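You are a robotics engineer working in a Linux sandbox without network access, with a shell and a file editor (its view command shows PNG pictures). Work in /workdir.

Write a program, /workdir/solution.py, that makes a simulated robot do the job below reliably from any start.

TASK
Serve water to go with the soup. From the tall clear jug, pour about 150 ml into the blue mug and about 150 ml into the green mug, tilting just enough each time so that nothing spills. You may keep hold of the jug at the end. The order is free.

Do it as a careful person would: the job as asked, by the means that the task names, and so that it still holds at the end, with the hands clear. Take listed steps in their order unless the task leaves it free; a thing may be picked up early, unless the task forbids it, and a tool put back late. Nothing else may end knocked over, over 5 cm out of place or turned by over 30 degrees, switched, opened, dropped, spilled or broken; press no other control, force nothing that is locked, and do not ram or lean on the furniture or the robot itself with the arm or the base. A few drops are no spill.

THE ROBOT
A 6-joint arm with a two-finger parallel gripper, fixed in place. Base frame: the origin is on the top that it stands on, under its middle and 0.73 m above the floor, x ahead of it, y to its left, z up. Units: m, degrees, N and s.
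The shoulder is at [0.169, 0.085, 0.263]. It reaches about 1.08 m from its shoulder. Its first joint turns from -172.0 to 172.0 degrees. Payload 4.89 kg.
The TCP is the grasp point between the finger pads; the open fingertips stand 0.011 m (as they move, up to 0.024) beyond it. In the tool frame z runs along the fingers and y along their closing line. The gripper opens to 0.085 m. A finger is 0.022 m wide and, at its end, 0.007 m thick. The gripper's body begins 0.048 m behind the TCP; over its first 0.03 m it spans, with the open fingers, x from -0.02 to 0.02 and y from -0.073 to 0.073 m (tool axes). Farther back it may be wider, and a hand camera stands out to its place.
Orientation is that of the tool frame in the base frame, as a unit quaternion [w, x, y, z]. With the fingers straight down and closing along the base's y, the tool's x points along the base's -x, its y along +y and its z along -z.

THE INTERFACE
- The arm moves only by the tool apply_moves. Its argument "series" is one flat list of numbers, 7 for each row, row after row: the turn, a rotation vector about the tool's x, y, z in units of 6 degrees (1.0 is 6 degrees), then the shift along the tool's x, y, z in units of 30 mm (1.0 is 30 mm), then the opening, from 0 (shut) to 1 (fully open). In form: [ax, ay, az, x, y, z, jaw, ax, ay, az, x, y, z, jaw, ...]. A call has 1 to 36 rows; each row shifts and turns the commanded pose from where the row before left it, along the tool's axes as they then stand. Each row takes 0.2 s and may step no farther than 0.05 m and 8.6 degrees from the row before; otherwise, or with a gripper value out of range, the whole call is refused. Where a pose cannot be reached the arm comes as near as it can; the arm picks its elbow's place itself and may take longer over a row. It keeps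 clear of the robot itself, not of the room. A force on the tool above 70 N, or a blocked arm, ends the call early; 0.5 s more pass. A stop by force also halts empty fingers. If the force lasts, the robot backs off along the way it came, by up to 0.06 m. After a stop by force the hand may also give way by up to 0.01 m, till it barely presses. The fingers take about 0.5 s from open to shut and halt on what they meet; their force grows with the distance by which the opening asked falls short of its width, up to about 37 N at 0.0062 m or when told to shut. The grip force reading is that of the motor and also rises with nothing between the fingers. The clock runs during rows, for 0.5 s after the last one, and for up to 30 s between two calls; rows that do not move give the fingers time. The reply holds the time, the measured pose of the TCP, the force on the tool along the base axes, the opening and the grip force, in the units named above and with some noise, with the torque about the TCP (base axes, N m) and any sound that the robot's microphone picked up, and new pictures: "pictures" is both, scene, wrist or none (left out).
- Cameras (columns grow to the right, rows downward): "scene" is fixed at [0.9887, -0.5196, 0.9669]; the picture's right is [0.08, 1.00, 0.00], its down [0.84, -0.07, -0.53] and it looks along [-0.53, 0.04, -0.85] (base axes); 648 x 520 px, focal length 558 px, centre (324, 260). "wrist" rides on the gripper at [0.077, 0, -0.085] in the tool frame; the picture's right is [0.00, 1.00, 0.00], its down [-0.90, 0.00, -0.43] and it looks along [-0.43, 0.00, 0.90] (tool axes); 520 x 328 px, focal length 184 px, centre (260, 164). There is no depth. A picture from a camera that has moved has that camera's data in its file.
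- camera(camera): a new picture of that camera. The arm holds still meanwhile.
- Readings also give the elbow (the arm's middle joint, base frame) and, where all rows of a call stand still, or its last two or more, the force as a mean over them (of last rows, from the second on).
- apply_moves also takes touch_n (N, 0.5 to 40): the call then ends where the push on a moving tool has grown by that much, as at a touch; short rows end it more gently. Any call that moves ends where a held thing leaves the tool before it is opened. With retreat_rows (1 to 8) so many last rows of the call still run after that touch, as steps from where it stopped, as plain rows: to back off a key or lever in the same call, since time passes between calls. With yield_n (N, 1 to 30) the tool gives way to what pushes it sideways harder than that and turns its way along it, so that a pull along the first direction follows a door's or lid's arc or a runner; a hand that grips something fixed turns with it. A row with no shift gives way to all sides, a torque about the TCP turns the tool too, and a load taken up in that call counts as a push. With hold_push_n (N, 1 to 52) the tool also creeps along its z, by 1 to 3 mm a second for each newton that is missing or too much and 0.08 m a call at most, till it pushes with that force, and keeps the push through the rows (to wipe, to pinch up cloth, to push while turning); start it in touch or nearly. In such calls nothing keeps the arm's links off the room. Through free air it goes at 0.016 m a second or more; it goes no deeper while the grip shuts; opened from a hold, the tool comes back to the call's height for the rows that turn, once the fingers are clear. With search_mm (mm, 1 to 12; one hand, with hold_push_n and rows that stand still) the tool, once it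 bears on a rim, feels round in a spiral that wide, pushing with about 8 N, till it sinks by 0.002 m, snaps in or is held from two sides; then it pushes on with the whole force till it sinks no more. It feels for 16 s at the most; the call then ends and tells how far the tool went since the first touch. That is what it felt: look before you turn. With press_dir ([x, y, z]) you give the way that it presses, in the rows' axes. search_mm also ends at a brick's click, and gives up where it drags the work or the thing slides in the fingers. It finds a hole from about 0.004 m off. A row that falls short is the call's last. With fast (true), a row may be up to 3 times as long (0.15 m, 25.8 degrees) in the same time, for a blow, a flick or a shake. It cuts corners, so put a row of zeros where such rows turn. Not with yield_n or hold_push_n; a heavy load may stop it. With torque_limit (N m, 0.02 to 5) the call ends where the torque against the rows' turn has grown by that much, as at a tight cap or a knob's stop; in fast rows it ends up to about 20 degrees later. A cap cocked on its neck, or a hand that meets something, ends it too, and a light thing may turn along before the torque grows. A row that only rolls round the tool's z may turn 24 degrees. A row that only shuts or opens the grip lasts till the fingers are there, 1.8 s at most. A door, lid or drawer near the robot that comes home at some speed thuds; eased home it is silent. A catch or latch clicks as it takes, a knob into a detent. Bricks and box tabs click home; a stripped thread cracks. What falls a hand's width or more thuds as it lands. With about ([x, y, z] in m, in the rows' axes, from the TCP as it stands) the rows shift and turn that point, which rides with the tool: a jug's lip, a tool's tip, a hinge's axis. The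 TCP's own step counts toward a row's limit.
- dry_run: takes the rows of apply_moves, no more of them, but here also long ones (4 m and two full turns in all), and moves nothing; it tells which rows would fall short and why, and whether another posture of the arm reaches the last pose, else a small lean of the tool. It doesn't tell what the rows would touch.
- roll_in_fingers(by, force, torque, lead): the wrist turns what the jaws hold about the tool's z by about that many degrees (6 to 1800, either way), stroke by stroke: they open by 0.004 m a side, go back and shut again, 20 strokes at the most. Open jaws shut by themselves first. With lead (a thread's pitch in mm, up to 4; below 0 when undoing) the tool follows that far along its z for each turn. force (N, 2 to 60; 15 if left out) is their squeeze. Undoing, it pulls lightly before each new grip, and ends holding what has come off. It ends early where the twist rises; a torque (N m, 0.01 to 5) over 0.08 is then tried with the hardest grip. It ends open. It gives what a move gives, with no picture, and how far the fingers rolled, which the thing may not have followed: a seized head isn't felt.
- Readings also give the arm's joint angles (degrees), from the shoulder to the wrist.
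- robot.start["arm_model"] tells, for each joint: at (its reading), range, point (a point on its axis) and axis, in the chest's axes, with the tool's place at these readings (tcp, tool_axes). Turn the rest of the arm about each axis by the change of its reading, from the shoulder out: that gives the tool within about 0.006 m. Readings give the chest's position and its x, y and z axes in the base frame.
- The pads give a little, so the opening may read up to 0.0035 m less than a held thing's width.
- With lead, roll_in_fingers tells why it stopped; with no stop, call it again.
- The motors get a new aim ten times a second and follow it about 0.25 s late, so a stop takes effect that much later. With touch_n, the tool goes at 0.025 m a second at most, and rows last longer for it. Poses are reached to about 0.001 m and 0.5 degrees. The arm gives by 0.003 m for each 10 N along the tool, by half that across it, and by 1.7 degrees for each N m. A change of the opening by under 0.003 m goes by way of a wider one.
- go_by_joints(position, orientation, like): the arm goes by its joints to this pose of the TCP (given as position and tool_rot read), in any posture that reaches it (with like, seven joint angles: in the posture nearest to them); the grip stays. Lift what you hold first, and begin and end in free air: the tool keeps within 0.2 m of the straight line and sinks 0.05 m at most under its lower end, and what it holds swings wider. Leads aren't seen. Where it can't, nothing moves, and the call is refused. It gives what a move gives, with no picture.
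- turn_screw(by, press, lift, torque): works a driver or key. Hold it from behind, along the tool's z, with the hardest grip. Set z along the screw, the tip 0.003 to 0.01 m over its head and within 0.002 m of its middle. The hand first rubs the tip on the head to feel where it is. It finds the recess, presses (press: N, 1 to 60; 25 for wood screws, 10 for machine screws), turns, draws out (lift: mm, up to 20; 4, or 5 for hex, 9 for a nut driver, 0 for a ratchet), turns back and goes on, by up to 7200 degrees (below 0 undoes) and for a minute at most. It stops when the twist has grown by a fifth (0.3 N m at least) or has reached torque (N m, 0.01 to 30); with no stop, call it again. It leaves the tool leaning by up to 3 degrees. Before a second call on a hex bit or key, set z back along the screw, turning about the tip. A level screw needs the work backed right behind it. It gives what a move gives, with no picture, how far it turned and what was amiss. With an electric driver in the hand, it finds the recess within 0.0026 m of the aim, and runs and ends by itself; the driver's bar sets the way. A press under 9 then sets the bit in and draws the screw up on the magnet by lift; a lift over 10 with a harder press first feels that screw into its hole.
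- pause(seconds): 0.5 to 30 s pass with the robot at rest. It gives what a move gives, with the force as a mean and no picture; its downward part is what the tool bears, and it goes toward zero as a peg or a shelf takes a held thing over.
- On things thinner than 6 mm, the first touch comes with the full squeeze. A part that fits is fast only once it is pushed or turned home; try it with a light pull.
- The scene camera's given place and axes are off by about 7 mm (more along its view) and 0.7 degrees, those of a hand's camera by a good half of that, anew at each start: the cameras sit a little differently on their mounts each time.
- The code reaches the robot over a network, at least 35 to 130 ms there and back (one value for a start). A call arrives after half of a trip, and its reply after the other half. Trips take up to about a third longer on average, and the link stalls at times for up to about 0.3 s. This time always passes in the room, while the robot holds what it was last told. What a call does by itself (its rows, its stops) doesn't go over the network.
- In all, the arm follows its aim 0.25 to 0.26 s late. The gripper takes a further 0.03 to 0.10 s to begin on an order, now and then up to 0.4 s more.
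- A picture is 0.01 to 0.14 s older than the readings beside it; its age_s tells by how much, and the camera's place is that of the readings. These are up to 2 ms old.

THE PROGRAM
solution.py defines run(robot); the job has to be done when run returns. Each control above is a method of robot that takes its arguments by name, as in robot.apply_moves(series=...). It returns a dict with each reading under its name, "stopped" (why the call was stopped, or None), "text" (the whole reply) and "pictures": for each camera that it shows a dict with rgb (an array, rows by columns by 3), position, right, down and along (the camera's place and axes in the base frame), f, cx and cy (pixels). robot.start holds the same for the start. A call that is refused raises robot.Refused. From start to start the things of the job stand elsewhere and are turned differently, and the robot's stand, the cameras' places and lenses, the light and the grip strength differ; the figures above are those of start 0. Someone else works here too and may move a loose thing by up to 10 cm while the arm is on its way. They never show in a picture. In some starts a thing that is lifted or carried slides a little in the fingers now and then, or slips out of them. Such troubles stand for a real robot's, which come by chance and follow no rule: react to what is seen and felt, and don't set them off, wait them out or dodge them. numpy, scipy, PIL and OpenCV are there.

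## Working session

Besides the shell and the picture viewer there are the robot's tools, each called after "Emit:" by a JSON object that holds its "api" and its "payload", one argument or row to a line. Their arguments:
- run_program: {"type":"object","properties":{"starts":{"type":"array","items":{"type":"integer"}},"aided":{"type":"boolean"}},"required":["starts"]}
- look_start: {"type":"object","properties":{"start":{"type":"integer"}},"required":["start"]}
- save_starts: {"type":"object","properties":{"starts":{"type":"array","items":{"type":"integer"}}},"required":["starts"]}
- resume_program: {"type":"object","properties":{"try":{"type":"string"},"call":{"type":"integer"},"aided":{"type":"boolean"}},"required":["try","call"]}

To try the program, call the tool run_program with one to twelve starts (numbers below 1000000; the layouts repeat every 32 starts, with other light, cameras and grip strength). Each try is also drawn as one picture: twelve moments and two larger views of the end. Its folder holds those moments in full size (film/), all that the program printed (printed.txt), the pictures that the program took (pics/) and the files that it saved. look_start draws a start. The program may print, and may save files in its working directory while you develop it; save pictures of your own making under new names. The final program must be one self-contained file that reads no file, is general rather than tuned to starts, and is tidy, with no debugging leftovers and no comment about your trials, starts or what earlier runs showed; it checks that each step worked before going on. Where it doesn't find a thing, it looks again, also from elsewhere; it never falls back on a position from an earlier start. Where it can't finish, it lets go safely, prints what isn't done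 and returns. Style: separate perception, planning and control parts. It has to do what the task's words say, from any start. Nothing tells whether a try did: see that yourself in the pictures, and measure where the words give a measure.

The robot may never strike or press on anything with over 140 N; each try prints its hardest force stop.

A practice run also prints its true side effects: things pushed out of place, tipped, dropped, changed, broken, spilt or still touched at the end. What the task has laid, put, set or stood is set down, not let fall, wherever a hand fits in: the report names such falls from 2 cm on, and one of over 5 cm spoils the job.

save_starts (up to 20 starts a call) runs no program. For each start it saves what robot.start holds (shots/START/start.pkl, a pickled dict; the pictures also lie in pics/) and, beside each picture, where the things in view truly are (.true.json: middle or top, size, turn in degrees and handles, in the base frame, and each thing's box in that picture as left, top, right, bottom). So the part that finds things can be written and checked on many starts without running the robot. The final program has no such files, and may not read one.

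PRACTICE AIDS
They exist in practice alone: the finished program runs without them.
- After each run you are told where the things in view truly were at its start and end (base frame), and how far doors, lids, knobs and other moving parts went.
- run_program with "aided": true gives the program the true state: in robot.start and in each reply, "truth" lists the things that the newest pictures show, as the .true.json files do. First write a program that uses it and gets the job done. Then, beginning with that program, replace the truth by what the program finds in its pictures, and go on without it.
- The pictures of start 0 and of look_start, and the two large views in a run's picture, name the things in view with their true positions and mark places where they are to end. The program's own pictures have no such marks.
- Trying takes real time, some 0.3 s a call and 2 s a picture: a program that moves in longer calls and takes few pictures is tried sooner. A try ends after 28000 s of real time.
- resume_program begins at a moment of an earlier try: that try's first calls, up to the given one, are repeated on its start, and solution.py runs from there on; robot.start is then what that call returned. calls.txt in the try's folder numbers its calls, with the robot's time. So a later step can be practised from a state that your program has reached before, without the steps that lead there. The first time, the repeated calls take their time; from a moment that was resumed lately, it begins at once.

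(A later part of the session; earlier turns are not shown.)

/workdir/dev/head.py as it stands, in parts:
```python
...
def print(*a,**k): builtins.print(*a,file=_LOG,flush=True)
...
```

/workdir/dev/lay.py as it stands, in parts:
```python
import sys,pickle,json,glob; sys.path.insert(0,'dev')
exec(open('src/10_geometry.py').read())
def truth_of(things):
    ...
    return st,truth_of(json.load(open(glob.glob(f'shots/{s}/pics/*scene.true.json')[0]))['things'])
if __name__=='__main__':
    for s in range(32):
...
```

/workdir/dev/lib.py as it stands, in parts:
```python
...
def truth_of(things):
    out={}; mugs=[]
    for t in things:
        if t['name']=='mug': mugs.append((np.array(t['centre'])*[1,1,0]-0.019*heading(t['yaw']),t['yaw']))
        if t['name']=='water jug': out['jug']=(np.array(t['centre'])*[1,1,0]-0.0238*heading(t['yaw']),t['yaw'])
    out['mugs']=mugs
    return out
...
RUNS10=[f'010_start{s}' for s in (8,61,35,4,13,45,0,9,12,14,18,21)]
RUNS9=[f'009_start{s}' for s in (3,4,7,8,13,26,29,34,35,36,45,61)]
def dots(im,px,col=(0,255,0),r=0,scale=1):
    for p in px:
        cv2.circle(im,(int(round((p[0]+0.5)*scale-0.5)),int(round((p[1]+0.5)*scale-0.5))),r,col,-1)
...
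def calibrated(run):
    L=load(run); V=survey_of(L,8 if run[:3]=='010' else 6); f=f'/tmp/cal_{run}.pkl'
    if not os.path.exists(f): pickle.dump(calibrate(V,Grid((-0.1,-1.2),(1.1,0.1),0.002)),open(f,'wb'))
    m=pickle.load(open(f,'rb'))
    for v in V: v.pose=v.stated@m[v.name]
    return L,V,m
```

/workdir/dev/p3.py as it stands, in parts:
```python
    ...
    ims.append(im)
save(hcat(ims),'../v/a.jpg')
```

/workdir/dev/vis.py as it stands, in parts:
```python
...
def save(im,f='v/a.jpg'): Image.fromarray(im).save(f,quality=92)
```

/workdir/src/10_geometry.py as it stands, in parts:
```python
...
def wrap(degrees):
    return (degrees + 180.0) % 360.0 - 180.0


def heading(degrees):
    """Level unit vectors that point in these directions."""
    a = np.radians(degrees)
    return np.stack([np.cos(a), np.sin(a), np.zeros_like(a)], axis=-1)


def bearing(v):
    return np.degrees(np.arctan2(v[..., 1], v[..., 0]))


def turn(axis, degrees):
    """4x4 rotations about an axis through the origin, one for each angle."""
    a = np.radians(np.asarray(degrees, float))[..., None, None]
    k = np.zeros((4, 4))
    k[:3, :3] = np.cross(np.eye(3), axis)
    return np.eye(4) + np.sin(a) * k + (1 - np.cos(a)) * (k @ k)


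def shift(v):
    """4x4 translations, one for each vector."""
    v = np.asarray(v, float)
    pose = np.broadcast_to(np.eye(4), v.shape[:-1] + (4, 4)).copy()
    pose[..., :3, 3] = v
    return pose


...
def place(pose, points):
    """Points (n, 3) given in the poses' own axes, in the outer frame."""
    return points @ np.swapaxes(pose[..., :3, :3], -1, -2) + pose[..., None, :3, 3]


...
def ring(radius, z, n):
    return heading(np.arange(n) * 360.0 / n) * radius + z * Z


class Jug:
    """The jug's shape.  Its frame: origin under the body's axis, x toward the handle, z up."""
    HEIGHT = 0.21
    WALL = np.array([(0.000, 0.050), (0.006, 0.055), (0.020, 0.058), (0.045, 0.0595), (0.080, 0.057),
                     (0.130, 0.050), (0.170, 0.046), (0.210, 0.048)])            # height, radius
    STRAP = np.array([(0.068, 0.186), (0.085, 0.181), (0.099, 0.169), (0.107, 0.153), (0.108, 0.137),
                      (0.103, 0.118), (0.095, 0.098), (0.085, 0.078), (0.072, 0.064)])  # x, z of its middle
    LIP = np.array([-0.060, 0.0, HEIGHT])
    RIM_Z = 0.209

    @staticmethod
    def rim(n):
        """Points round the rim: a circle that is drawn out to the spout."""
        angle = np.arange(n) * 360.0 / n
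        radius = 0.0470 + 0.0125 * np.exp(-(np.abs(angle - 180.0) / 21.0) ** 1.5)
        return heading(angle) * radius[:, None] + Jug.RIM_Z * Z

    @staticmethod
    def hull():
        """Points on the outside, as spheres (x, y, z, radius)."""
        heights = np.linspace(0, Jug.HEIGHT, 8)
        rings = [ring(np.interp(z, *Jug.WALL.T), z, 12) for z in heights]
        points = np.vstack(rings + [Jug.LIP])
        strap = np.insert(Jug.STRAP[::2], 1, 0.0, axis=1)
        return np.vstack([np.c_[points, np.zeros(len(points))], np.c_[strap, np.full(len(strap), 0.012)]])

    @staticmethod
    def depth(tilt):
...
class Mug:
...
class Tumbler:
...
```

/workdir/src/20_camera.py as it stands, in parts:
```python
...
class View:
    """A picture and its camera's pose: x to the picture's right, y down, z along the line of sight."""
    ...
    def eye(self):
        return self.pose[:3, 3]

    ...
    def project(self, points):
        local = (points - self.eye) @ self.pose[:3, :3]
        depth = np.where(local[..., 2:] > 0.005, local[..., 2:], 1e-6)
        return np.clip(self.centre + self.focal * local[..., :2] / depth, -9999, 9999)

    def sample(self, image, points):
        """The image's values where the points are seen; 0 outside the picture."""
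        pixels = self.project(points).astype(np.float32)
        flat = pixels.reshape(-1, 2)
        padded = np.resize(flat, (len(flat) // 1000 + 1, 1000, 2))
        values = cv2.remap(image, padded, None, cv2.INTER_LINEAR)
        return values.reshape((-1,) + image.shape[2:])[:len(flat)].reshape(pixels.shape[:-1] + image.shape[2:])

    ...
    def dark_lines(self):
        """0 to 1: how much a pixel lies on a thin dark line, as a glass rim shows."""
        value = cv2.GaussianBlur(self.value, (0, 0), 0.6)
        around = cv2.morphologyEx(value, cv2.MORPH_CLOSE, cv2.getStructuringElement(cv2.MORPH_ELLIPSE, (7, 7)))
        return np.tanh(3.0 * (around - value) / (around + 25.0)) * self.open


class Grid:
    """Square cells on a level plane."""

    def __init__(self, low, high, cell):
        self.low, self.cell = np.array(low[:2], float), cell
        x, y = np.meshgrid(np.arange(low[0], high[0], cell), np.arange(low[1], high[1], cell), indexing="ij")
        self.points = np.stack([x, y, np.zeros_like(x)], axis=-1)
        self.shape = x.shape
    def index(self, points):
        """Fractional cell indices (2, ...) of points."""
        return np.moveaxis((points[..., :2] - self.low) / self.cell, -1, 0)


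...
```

View /workdir/v/a.jpg

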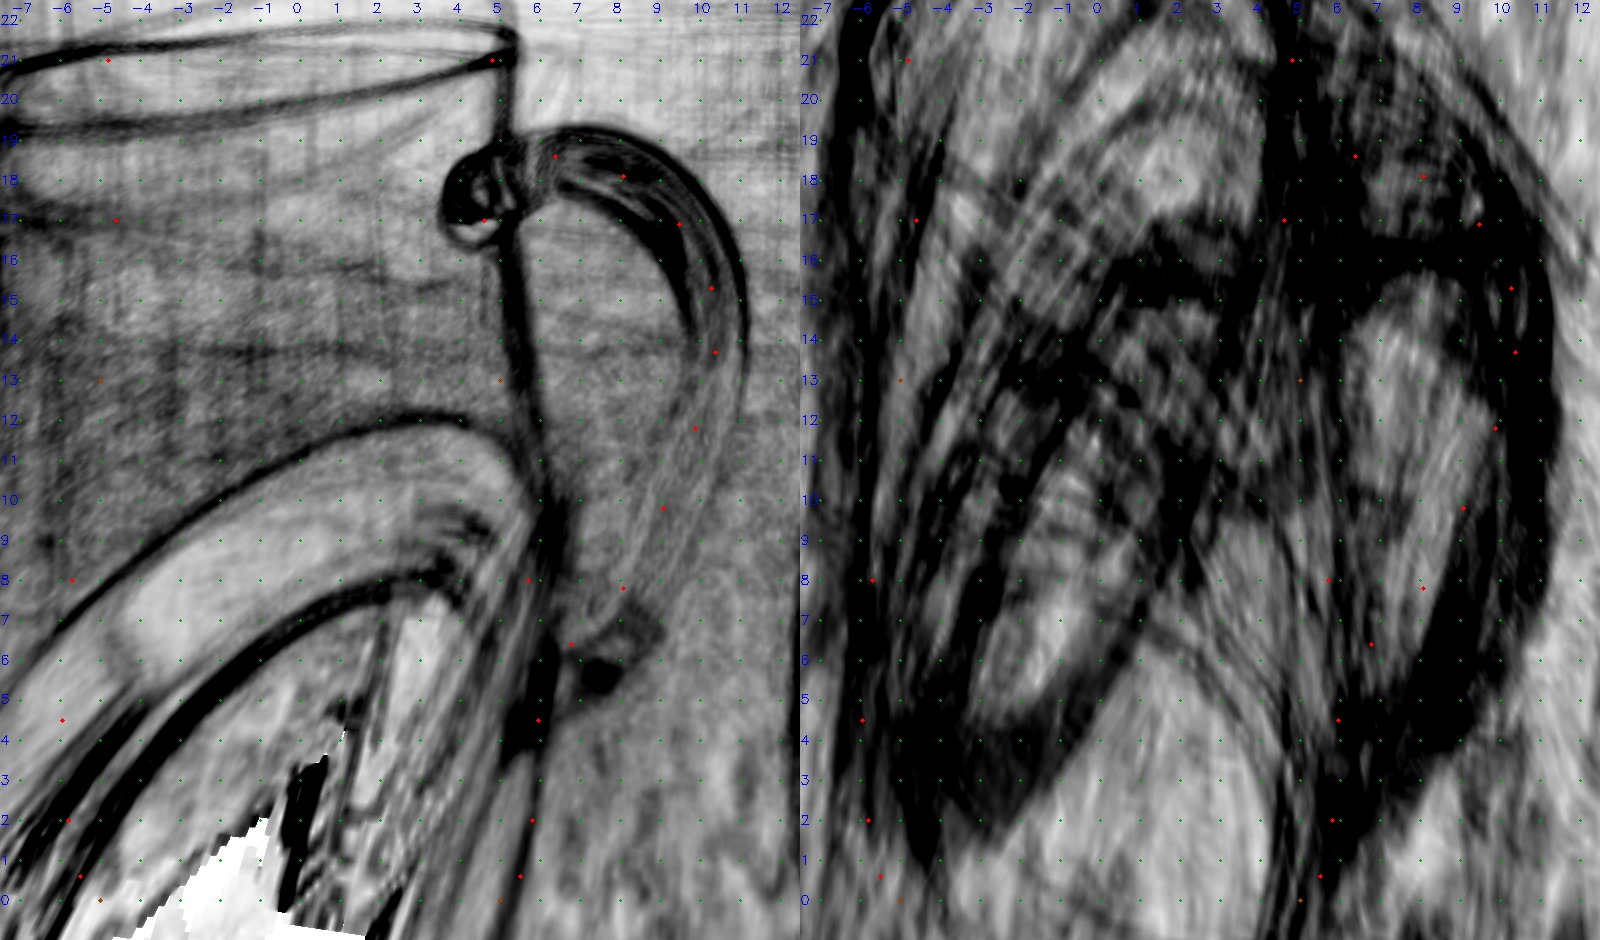

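```bash
cd /workdir && python3 - <<'EOF'
s=open('src/10_geometry.py').read()
a=s.index('    HEIGHT = 0.21\n'); b=s.index('    @staticmethod\n    def hull')
s=s[:a]+'''    HEIGHT = 0.21
    FOOT = 0.0505           # radius of the edge that it stands on
    WALL = np.array([(0.000, FOOT), (0.006, 0.055), (0.020, 0.058), (0.050, 0.0595), (0.090, 0.0575),
                     (0.130, 0.053), (0.170, 0.049), (0.210, 0.050)])            # height, radius
    STRAP = np.array([(0.064, 0.186), (0.081, 0.181), (0.095, 0.169), (0.1035, 0.155), (0.105, 0.140),
                      (0.1005, 0.118), (0.092, 0.098), (0.082, 0.078), (0.068, 0.064)])  # x, z of its middle
    LIP = np.array([-0.0635, 0.0, HEIGHT])
    RIM_RADIUS = 0.0486
    RIM_Z = 0.2095

    @staticmethod
    def rim(n, grown=0.0):
        """Points round the rim: a circle that is drawn out to the spout."""
        angle = np.arange(n) * 360.0 / n
        radius = Jug.RIM_RADIUS + grown + 0.013 * np.exp(-((angle - 180.0) / 20.7) ** 2)
        return heading(angle) * radius[:, None] + Jug.RIM_Z * Z

'''+s[b:]
open('src/10_geometry.py','w').write(s)
s=open('src/20_camera.py').read()
s=s.replace('''        return np.tanh(3.0 * (around - value) / (around + 25.0)) * self.open
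''','''        return np.tanh(3.0 * (around - value) / (around + 25.0)) * self.open

    @cached_property
    def colours(self):
        """0 to 1 for each mug: how much a pixel has its colour, once the light's tint is taken out."""
        white = np.percentile(self.rgb[::4, ::4], 90, axis=(0, 1))
        r, g, b = np.moveaxis(self.rgb * (white.max() / white), 2, 0)
        purity = {"blue": (b - np.maximum(r, g)) / (b + 10), "green": (g - np.maximum(r, b)) / (g + 10)}
        return {name: np.clip((p - 0.14) / 0.14, 0, 1).astype(np.float32) * self.open for name, p in purity.items()}
''')
open('src/20_camera.py','w').write(s)
EOF
cat > src/22_things.py <<'EOF'


def polish(score, start, steps):
    """The parameters near start at which score is greatest, and that score."""
    start, steps = np.array(start, float), np.array(steps, float)
    simplex = np.vstack([np.zeros(len(start)), np.eye(len(start))])
    best = minimize(lambda v: -score(start + v * steps), simplex[0], method="Nelder-Mead",
                    options={"initial_simplex": simplex, "xatol": 0.03, "fatol": 1e-3})
    return start + best.x * steps, -best.fun


def summits(scores, grid, apart, count):
    """The grid's points with the highest scores that are no nearer to each other than apart."""
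    tops = np.argwhere((scores == ndimage.maximum_filter(scores, int(2 * apart / grid.cell) + 1)) & (scores > 0))
    return [grid.points[tuple(top)] for top in sorted(tops, key=lambda top: -scores[tuple(top)])[:count]]


def darkness(views, points):
    """How clearly the views agree that a thin dark line runs through the points."""
    seen = sum(view.sample(view.open, points) for view in views)
    return sum(view.sample(view.dark_lines, points) for view in views) / np.maximum(seen, 0.4 * len(views) + 0.1)


def round_rims(views, grid, radius, height, count):
    """The likeliest places of upright glasses with such a rim."""
    reach = int(radius / grid.cell) + 8
    off = np.hypot(*np.mgrid[-reach:reach + 1, -reach:reach + 1]) * grid.cell - radius
    on, near = np.exp(-(off / 0.002) ** 2), np.exp(-(off / 0.008) ** 2)
    scores = cv2.filter2D(darkness(views, grid.points + height * Z), -1, on / on.sum() - near / near.sum())
    return summits(scores, grid, 0.02, count)


def standing(x, y, yaw):
    return shift(np.stack(np.broadcast_arrays(x, y, 0.0), axis=-1)) @ turn(Z, yaw)


def rim_score(views, poses, rims):
    """How much darker the first outline is than the two that run beside it."""
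    on, inside, outside = (darkness(views, place(poses, rim)).mean(axis=-1) for rim in rims)
    return on - (inside + outside) / 2


JUG_RIMS = [Jug.rim(120, grown) for grown in (0.0, -0.005, 0.005)]
TUMBLER_RIMS = [ring(Tumbler.RADIUS + grown, Tumbler.HEIGHT, 60) for grown in (0.0, -0.007, 0.007)]


def find_jug(views, grid):
    """The pose of the standing jug, told by its rim and spout, and how clear the match is."""
    found = []
    yaws = np.arange(0.0, 360.0, 10.0)
    for centre in round_rims(views, grid, Jug.RIM_RADIUS, Jug.RIM_Z, 4):
        yaw = yaws[np.argmax(rim_score(views, standing(*centre[:2], yaws), JUG_RIMS))]
        found.append(polish(lambda v: rim_score(views, standing(*v), JUG_RIMS), (*centre[:2], yaw), (0.002, 0.002, 6)))
    if not found:
        return None, 0.0
    best, score = max(found, key=lambda item: item[1])
    return standing(*best), score


def find_tumblers(views, grid):
    centres = round_rims(views, grid, Tumbler.RADIUS, Tumbler.HEIGHT, 8)
    return [(centre, rim_score(views, shift(centre), TUMBLER_RIMS)) for centre in centres]


def mug_samples():
    """Points (toward the camera, across, up) that show a mug's colour, and points round them that don't."""
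    side = heading(np.linspace(-70, 70, 7))
    wall = np.vstack([side * Mug.RADIUS + z * Z for z in np.linspace(0.012, Mug.HEIGHT - 0.007, 5)])
    mouth = np.vstack([side * r + Mug.HEIGHT * Z for r in (Mug.RADIUS - 0.003, 0.02)])
    beside = [(0, s * (Mug.RADIUS + 0.005), z) for s in (-1, 1) for z in (0.01, 0.035, 0.06, 0.085)]
    return wall, mouth, np.vstack([beside, side * (Mug.RADIUS + 0.003)])


MUG_SAMPLES = mug_samples()


def mug_score(views, colour, centres):
    """Near 1 where the views show a mug of this colour, and the share of a full view that this rests on."""
    total = weight = 0.0
    for view in views:
        toward = view.eye - centres
        slant = np.clip(3 * (np.hypot(toward[..., 0], toward[..., 1]) - Mug.RADIUS) / view.eye[2], 0, 1)
        poses = shift(centres) @ turn(Z, bearing(toward))
        shares, seen = [], []
        for samples in MUG_SAMPLES:
            points = place(poses, samples)
            seen.append(view.sample(view.open, points).mean(axis=-1))
            shares.append(view.sample(view.colours[colour], points).mean(axis=-1) / (seen[-1] + 0.01))
        share = slant * np.min(seen, axis=0)
        total, weight = total + share * (shares[0] - shares[1] - shares[2]), weight + share
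    return total / np.maximum(weight, 0.25 * len(views) + 0.15), weight


def find_mug(views, colour, grid):
    """Where the mug of this colour stands, and how clear the match is."""
    likely = sum(view.sample(view.colours[colour], grid.points + Mug.HEIGHT / 2 * Z) for view in views) > 0.3
    likely = ndimage.binary_dilation(likely, iterations=int(0.03 / grid.cell))
    scores = np.zeros(grid.shape)
    if likely.any():
        scores[likely] = mug_score(views, colour, grid.points[likely])[0]
    found = [polish(lambda v: mug_score(views, colour, np.r_[v, 0])[0], centre[:2], (0.005, 0.005))
             for centre in summits(scores, grid, 0.04, 2)]
    if not found:
        return None, 0.0
    best, score = max(found, key=lambda item: item[1])
    return np.r_[best, 0], score


def bare_cloth(views, grid):
    """For each view, the cells where it shows the same print as two other views, so the table's top."""
    window = (int(0.03 / grid.cell) | 1,) * 2
    prints = []
    for view in views:
        plan = cv2.GaussianBlur(view.sample(view.pattern, grid.points), (0, 0), 0.002 / grid.cell)
        plan = np.log(plan + 10)
        plan -= cv2.GaussianBlur(plan, (0, 0), 0.006 / grid.cell)
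        plan *= cv2.erode(view.sample(view.open, grid.points), np.ones((9, 9)))
        prints.append(plan / np.sqrt(cv2.blur(plan * plan, window) + 0.012 ** 2))
    agreed = np.zeros((len(views),) + grid.shape, np.uint8)
    for a, b in itertools.combinations(range(len(views)), 2):
        if np.linalg.norm(views[a].eye - views[b].eye) > 0.12:
            agreed[[a, b]] += cv2.blur(prints[a] * prints[b], window) > 0.6
    return (agreed >= 2).astype(np.float32)


def map_table(views, fine, grid, tallest=0.17):
    """The cells known to be table, and for each cell a height that nothing opaque there stands above."""
    bare = bare_cloth(views, fine)

    def lookup(cells, points):
        return ndimage.map_coordinates(cells, fine.index(points), order=0) > 0.5

    seen = ndimage.binary_opening(lookup(bare.max(axis=0), grid.points), iterations=2)
    parts, count = ndimage.label(seen)
    top = parts == 1 + np.argmax(np.bincount(parts.ravel(), minlength=count + 2)[1:])
    cells = np.argwhere(top)[:, ::-1].astype(np.int32)
    table = cv2.fillConvexPoly(np.zeros(grid.shape, np.uint8), cv2.convexHull(cells), 1) > 0
    corners = cv2.boxPoints(cv2.minAreaRect(cells)).round().astype(np.int32)
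    within = cv2.fillConvexPoly(np.zeros(grid.shape, np.uint8), corners, 1) > 0
    heights = np.full(grid.shape, tallest)
    for z in np.arange(tallest - 0.01, -0.001, -0.01):
        for view, cells in zip(views, bare):
            landing = view.eye + (grid.points + z * Z - view.eye) * view.eye[2] / (view.eye[2] - z)
            heights[lookup(cells, landing)] = z
    return table, heights * within
EOF
cd dev && cat > p4.py <<'EOF'
from lib import *
fine=Grid((-0.3,-1.3),(1.15,0.15),0.002); grid=Grid((-0.3,-1.3),(1.15,0.15),0.01)
def errs(V,tr):
    J,s=find_jug(V,fine); c,y=tr['jug']
    o='jug %.2f e %4.1f %5.1f'%(s,np.linalg.norm(J[:3,3]-c)*1000,wrap(bearing(J[:3,0])-y))
    for col,(m,_) in zip(('blue','green'),tr['mugs']):
        p,s=find_mug(V,col,grid); o+=' | %s %.2f e %4.1f'%(col,s,np.linalg.norm(p-m)*1000 if p is not None else -1)
    return o
if __name__=='__main__':
  tiles=[]
  for run in RUNS10+RUNS9[::2]:
    L,V,m=calibrated(run); tr=truth_of(L[0]['truth']); t=time.time()
    o=errs(V,tr); t1=time.time(); tb=find_tumblers(V,fine); table,h=map_table(V,fine,grid)
    print(run,o,'T',[round(float(s),2) for _,s in tb[:5]],'%.1f %.1f'%(t1-t,time.time()-t1))
    im=cv2.applyColorMap((h/0.17*255).astype(np.uint8),cv2.COLORMAP_VIRIDIS)[...,::-1].copy(); im[(~table)&(h==0)]=90
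    im=cv2.resize(im,None,fx=2.5,fy=2.5,interpolation=0)
    for c,s in tb:
        if s>0.1: dots(im,grid.index(c+ring(0.039,0,30)).T[:,::-1],(255,255,255),0,2.5)
    for c,_ in tr['mugs']+[tr['jug']]: dots(im,grid.index(c+ring(0.04,0,30)).T[:,::-1],(255,0,0),0,2.5)
    tiles.append(im)
  save(np.vstack([np.hstack(tiles[i:i+4]) for i in (0,4,8)]),'../v/a.jpg')
EOF
python3 p4.py
```

```text
010_start8 jug 0.56 e  1.3  -0.3 | blue 0.54 e  3.0 | green 0.47 e  4.8 T [0.35, 0.32, 0.09, 0.08, 0.09] 2.4 1.9
010_start61 jug 0.50 e  0.9  -0.2 | blue 0.56 e  3.9 | green 0.41 e  2.4 T [0.33, 0.24, 0.08, 0.08, 0.07] 2.1 1.3
010_start35 jug 0.63 e  0.4   0.1 | blue 0.60 e  2.0 | green 0.47 e  5.6 T [0.53, 0.44, 0.1, 0.1, 0.11] 1.8 1.4
010_start4 jug 0.68 e  1.8  -0.6 | blue 0.60 e  3.4 | green 0.42 e  1.8 T [0.46, 0.33, 0.09, 0.09, 0.08] 1.6 1.2
010_start13 jug 0.63 e  0.9  -1.4 | blue 0.55 e  2.6 | green 0.37 e  2.1 T [0.44, 0.42, 0.15, 0.11, 0.1] 1.6 1.3
010_start45 jug 0.54 e  2.0  -1.0 | blue 0.50 e  3.1 | green 0.36 e  3.5 T [0.35, 0.3, 0.12, 0.08, 0.07] 1.5 1.3
010_start0 jug 0.64 e  1.4   0.5 | blue 0.62 e  3.5 | green 0.41 e  2.4 T [0.4, 0.39, 0.09, 0.08, 0.08] 1.6 1.4
010_start9 jug 0.64 e  0.8   0.2 | blue 0.57 e  1.3 | green 0.42 e  2.7 T [0.5, 0.42, 0.12, 0.1, 0.09] 1.5 1.3
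010_start12 jug 0.67 e  1.2  -0.4 | blue 0.64 e  2.4 | green 0.45 e  2.9 T [0.43, 0.39, 0.14, 0.08, 0.08] 1.7 1.4
010_start14 jug 0.64 e  0.9  -0.5 | blue 0.56 e  1.3 | green 0.48 e  2.7 T [0.43, 0.37, 0.11, 0.1, 0.09] 1.6 1.2
010_start18 jug 0.54 e  1.6  -0.4 | blue 0.54 e  3.1 | green 0.45 e  2.4 T [0.37, 0.26, 0.08, 0.06, 0.07] 1.5 1.5
010_start21 jug 0.59 e  1.3  -1.0 | blue 0.56 e  2.5 | green 0.44 e  1.0 T [0.38, 0.35, 0.1, 0.1, 0.08] 1.9 1.2
009_start3 jug 0.50 e  1.4   1.7 | blue 0.64 e  3.0 | green 0.49 e  6.0 T [0.47, 0.34, 0.16, 0.12, 0.1] 1.2 1.0
009_start7 jug 0.66 e  0.8   0.7 | blue 0.58 e  2.2 | green 0.45 e  3.6 T [0.5, 0.36, 0.13, 0.09, 0.11] 1.3 1.0
009_start13 jug 0.61 e  0.9  -1.1 | blue 0.59 e  2.2 | green 0.41 e  0.6 T [0.43, 0.32, 0.16, 0.13, 0.1] 1.3 0.9
009_start29 jug 0.42 e  0.3  -0.4 | blue 0.56 e  3.3 | green 0.42 e  2.3 T [0.33, 0.18, 0.09, 0.08, 0.06] 1.3 1.4
009_start35 jug 0.55 e  0.2   0.3 | blue 0.63 e  1.8 | green 0.51 e  6.2 T [0.51, 0.45, 0.1, 0.11, 0.08] 1.9 1.0
009_start45 jug 0.53 e  1.9  -0.8 | blue 0.54 e  3.4 | green 0.39 e  3.2 T [0.34, 0.21, 0.1, 0.11, 0.07] 1.3 1.0
```

View /workdir/v/a.jpg

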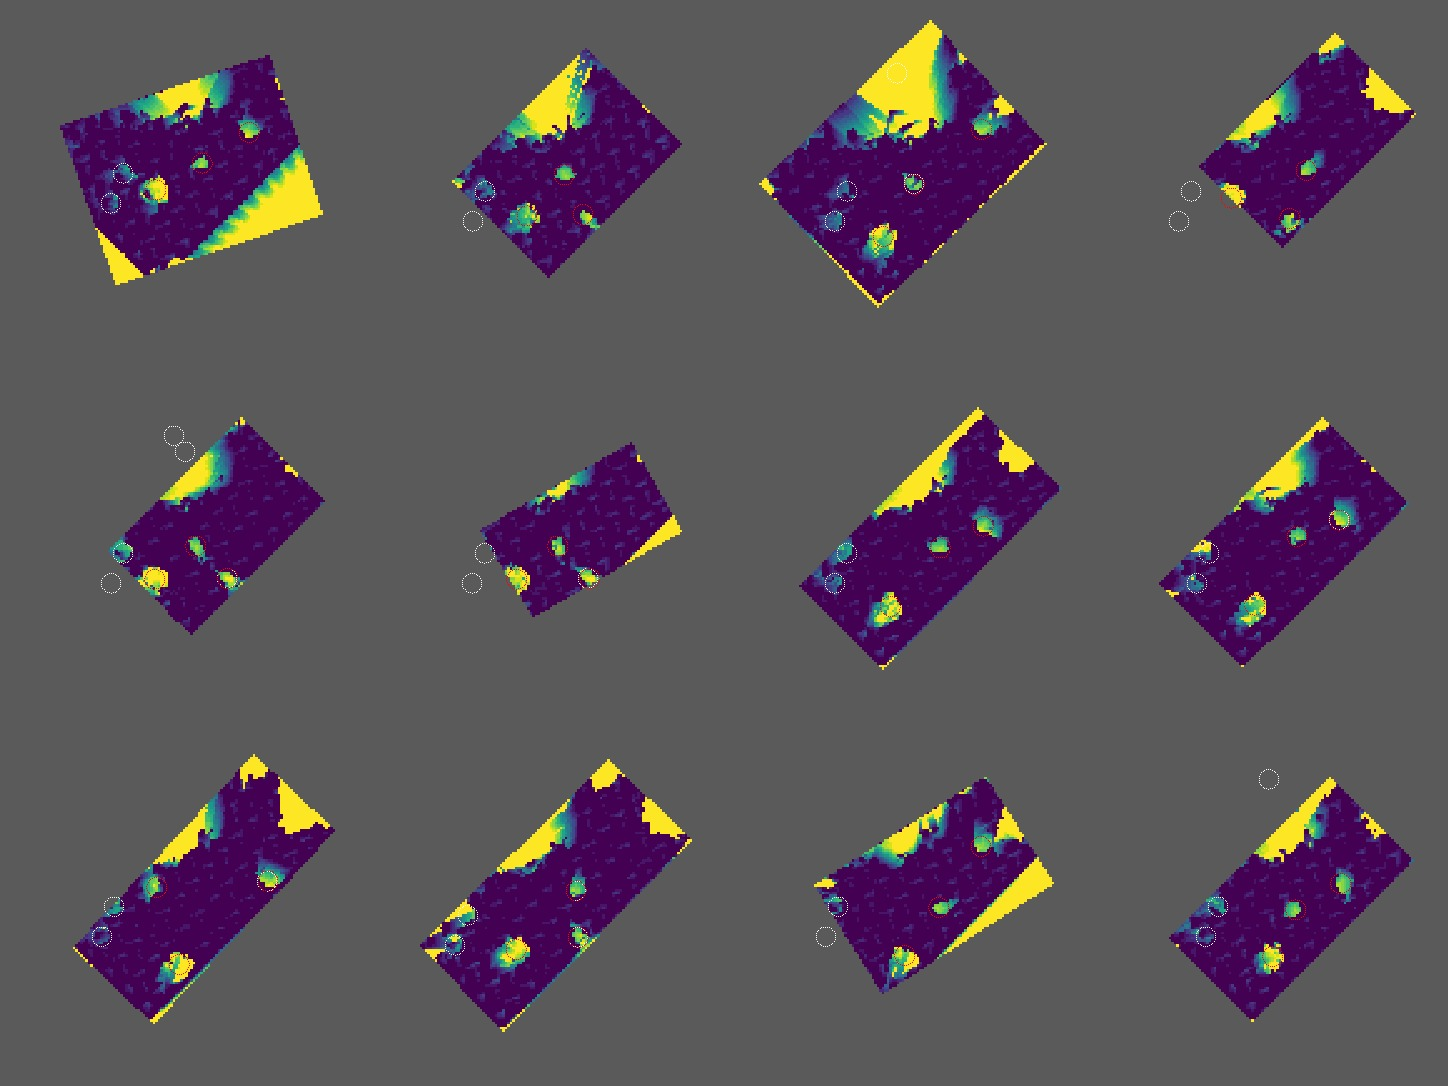

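```bash
cd /workdir && python3 - <<'EOF'
s=open('src/22_things.py').read()
s=s[:s.index('def bare_cloth')]+'''def bare_cloth(views, grid):
    """For each view, the cells where it shows the same print as another view, and so the table's top."""
    def size(length):
        return (int(length / grid.cell) | 1,) * 2

    def blurred(image, length):
        return cv2.GaussianBlur(image, (0, 0), length / grid.cell)

    prints = []
    for view in views:
        plan = np.log(blurred(view.sample(view.pattern, grid.points), 0.003) + 10)
        plan = np.clip(plan - blurred(plan, 0.008), -0.06, 0.06)
        plan *= cv2.erode(view.sample(view.open, grid.points), np.ones(size(0.015)))
        prints.append(plan / np.sqrt(cv2.blur(plan * plan, size(0.04)) + 0.008 ** 2))
    agreed = np.zeros((len(views),) + grid.shape, bool)
    for a, b in itertools.combinations(range(len(views)), 2):
        if np.linalg.norm(views[a].eye - views[b].eye) > 0.12:
            agreed[[a, b]] |= cv2.blur(prints[a] * prints[b], size(0.04)) > 0.62
    disc = cv2.getStructuringElement(cv2.MORPH_ELLIPSE, size(0.022))
    return [cv2.erode(cv2.morphologyEx(cells.astype(np.uint8), cv2.MORPH_CLOSE, disc), disc) for cells in agreed]


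def map_table(views, fine, grid, tallest=0.17):
    """The cells known to be table, and for each cell a height that nothing opaque there stands above."""
    bare = bare_cloth(views, fine)

    def lookup(cells, points):
        return ndimage.map_coordinates(cells, fine.index(points), order=0) > 0

    seen = ndimage.binary_opening(lookup(np.max(bare, axis=0), grid.points), iterations=2)
    parts, count = ndimage.label(seen)
    top = parts == 1 + np.argmax(np.bincount(parts.ravel(), minlength=count + 2)[1:])
    table = np.zeros(grid.shape, np.uint8)
    if top.any():
        cv2.fillConvexPoly(table, cv2.convexHull(np.argwhere(top)[:, ::-1].astype(np.int32)), 1)
    heights = np.full(grid.shape, tallest)
    for z in np.arange(tallest - 0.01, -0.001, -0.01):
        for view, cells in zip(views, bare):
            landing = view.eye + (grid.points + z * Z - view.eye) * view.eye[2] / (view.eye[2] - z)
            heights[lookup(cells, landing)] = max(z, 0.0)
    return table > 0, heights
'''
open('src/22_things.py','w').write(s)
EOF
cd dev && cat > p5.py <<'EOF'
from lib import *
fine=Grid((-0.3,-1.3),(1.15,0.15),0.002); grid=Grid((-0.3,-1.3),(1.15,0.15),0.01)
tiles=[]
for run in RUNS10[:8]:
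    L,V,m=calibrated(run); tr=truth_of(L[0]['truth']); t=time.time()
    table,h=map_table(V,fine,grid)
    A=np.array([np.where(v.sample(v.open,fine.points)[...,None]>0.5,v.sample(v.rgb,fine.points),np.nan) for v in V])
    import warnings; warnings.simplefilter('ignore')
    mos=np.nan_to_num(np.nanmedian(A[:,::2,::2],axis=0)).astype(np.uint8)
    im=cv2.applyColorMap((h/0.17*255).astype(np.uint8),cv2.COLORMAP_VIRIDIS)[...,::-1].copy(); im[(~table)]=90
    im=cv2.resize(im,mos.shape[1::-1],interpolation=0)
    for c,_ in tr['mugs']+[tr['jug']]: dots(im,grid.index(c+ring(0.04,0,30)).T[:,::-1],(255,0,0),0,2.5)
    T=cv2.resize(table.astype(np.uint8),mos.shape[1::-1],interpolation=0); cv2.drawContours(mos,cv2.findContours(T,0,1)[0],-1,(0,255,0),1)
    tiles+=[im,mos]
save(np.vstack([np.hstack(tiles[i:i+4]) for i in (0,4,8,12)]),'../v/a.jpg')
EOF
python3 p5.py
```

```text
(no output)
```

View /workdir/v/a.jpg

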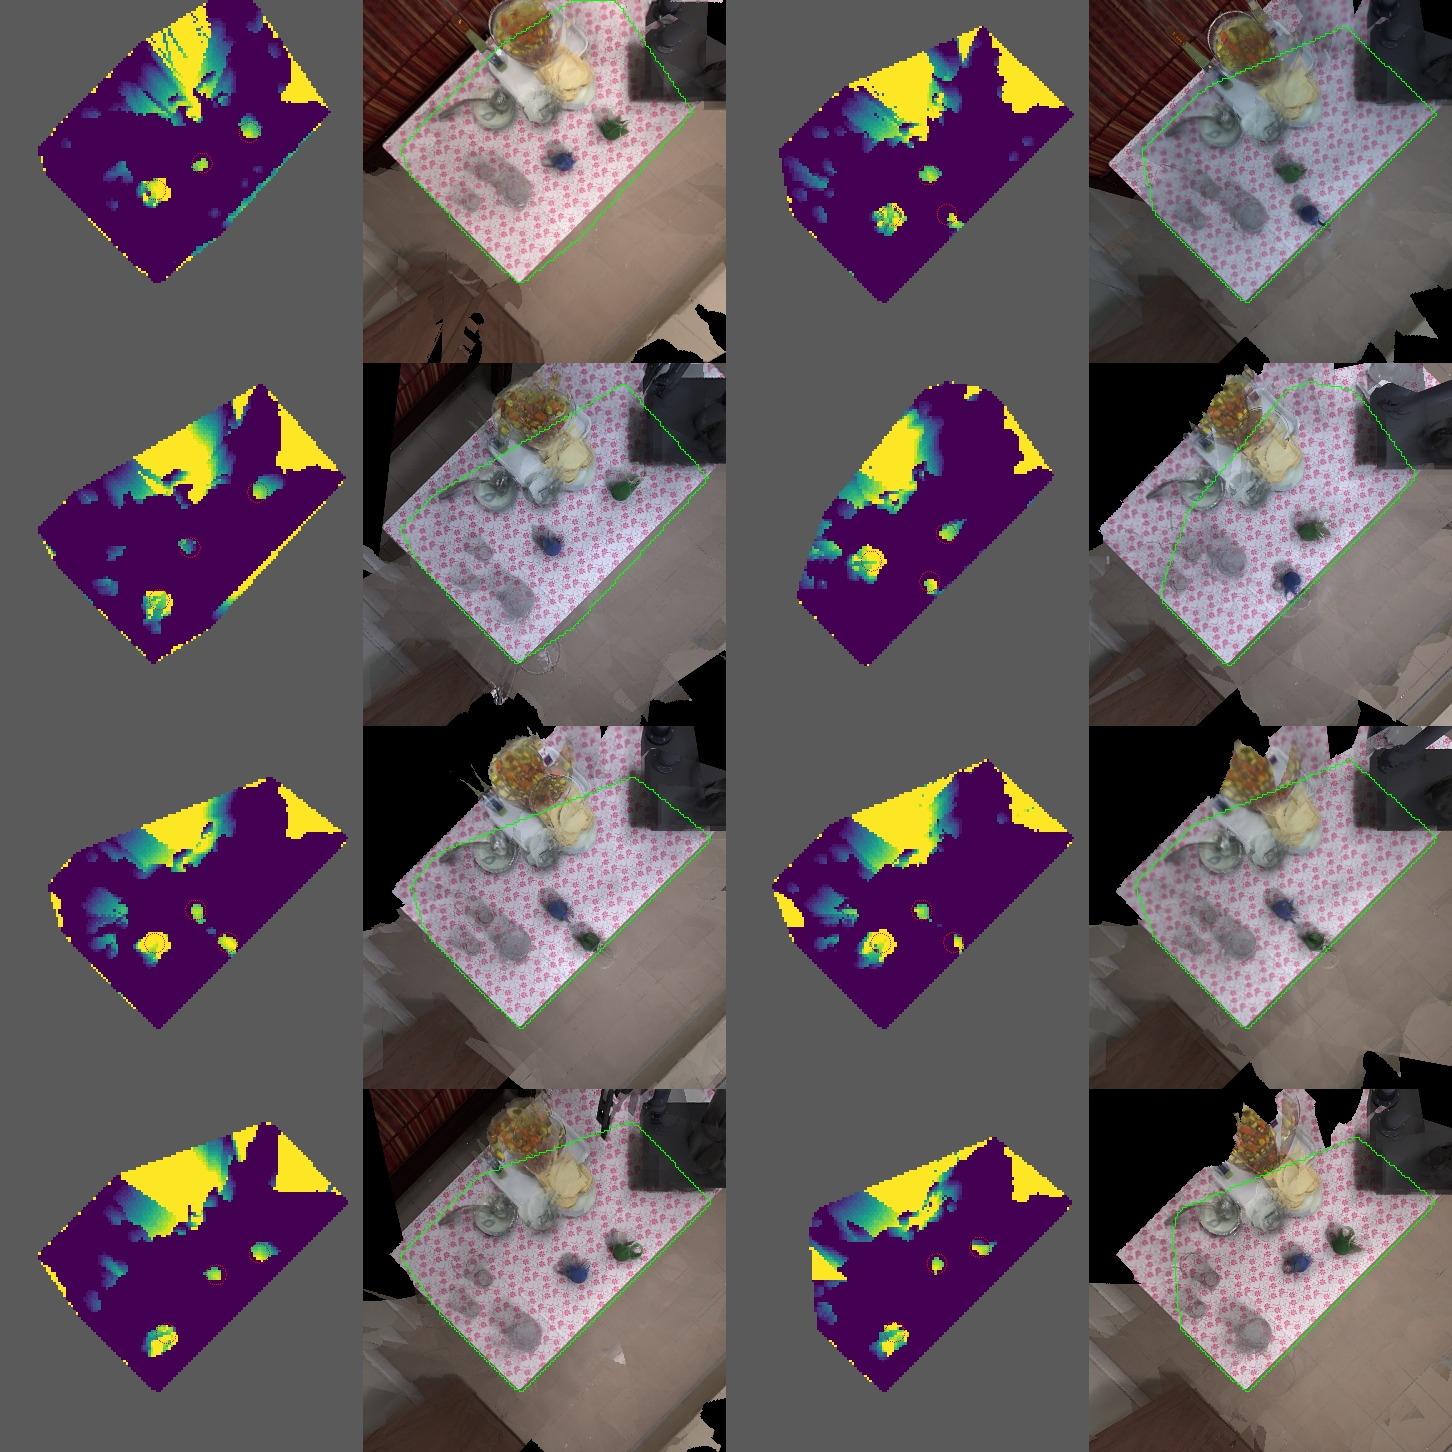

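```bash
cd /workdir/dev && cat >> lib.py <<'EOF'
def true_jug(r,guess=None):
    """jug pose from the truth; roll about its x axis from the bounding data"""
    j=[t for t in r['truth'] if t['name']=='water jug'][0]
    c,h=np.array(j['centre']),np.array(j['handles'][0]); C,H=np.array([0.0238,0,0.105]),np.array([0.1048,0,0.134])
    def pose(v): return shift(v[:3])@turn(Z,v[3])@turn(Y,-v[4])@turn(X,v[5])
    def res(v):
        T=pose(v); p=place(T,np.array([C,H]))
        return np.r_[(p[0]-c)/0.0004,(p[1]-h)/0.0004,(np.degrees(np.arccos(np.clip(T[2,2],-1,1)))-j['tilt'])/0.4,wrap(bearing(T[:3,0])-j['yaw'])/0.4,v[5]/1.5]
    return pose(least_squares(res,np.r_[c-[0,0,0.08],j['yaw'],j['tilt'],0.]).x)
def inhand(run):
    L,V,m=calibrated(run)
    return [(r,View('wrist',r['pictures']['wrist'],m['wrist']),true_jug(r)) for r in L if 'wrist' in r.get('pictures',{}) and 0.005<r['finger_gap']<0.019]
EOF
cat > p6.py <<'EOF'
from lib import *
tiles=[]
for run,idx in (('010_start35',(0,2,3,17)),('010_start13',(1,6,12,15)),('010_start45',(1,3,15,16))):
    D=inhand(run)
    for i in idx:
        r,v,J=D[i]; im=cv2.resize(v.rgb[:260,200:].astype(np.uint8),None,fx=1.25,fy=1.25,interpolation=cv2.INTER_CUBIC)
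        P=[Jug.rim(60),np.insert(Jug.STRAP,1,0,axis=1)]
        for p,col in zip(P,((0,255,0),(255,255,0))): dots(im,v.project(place(J,p))-[200,0],col,1,1.25)
        tiles.append(im)
save(np.vstack([np.hstack(tiles[i:i+4]) for i in (0,4,8)]),'../v/a.jpg')
EOF
python3 p6.py
```

```text
(no output)
```

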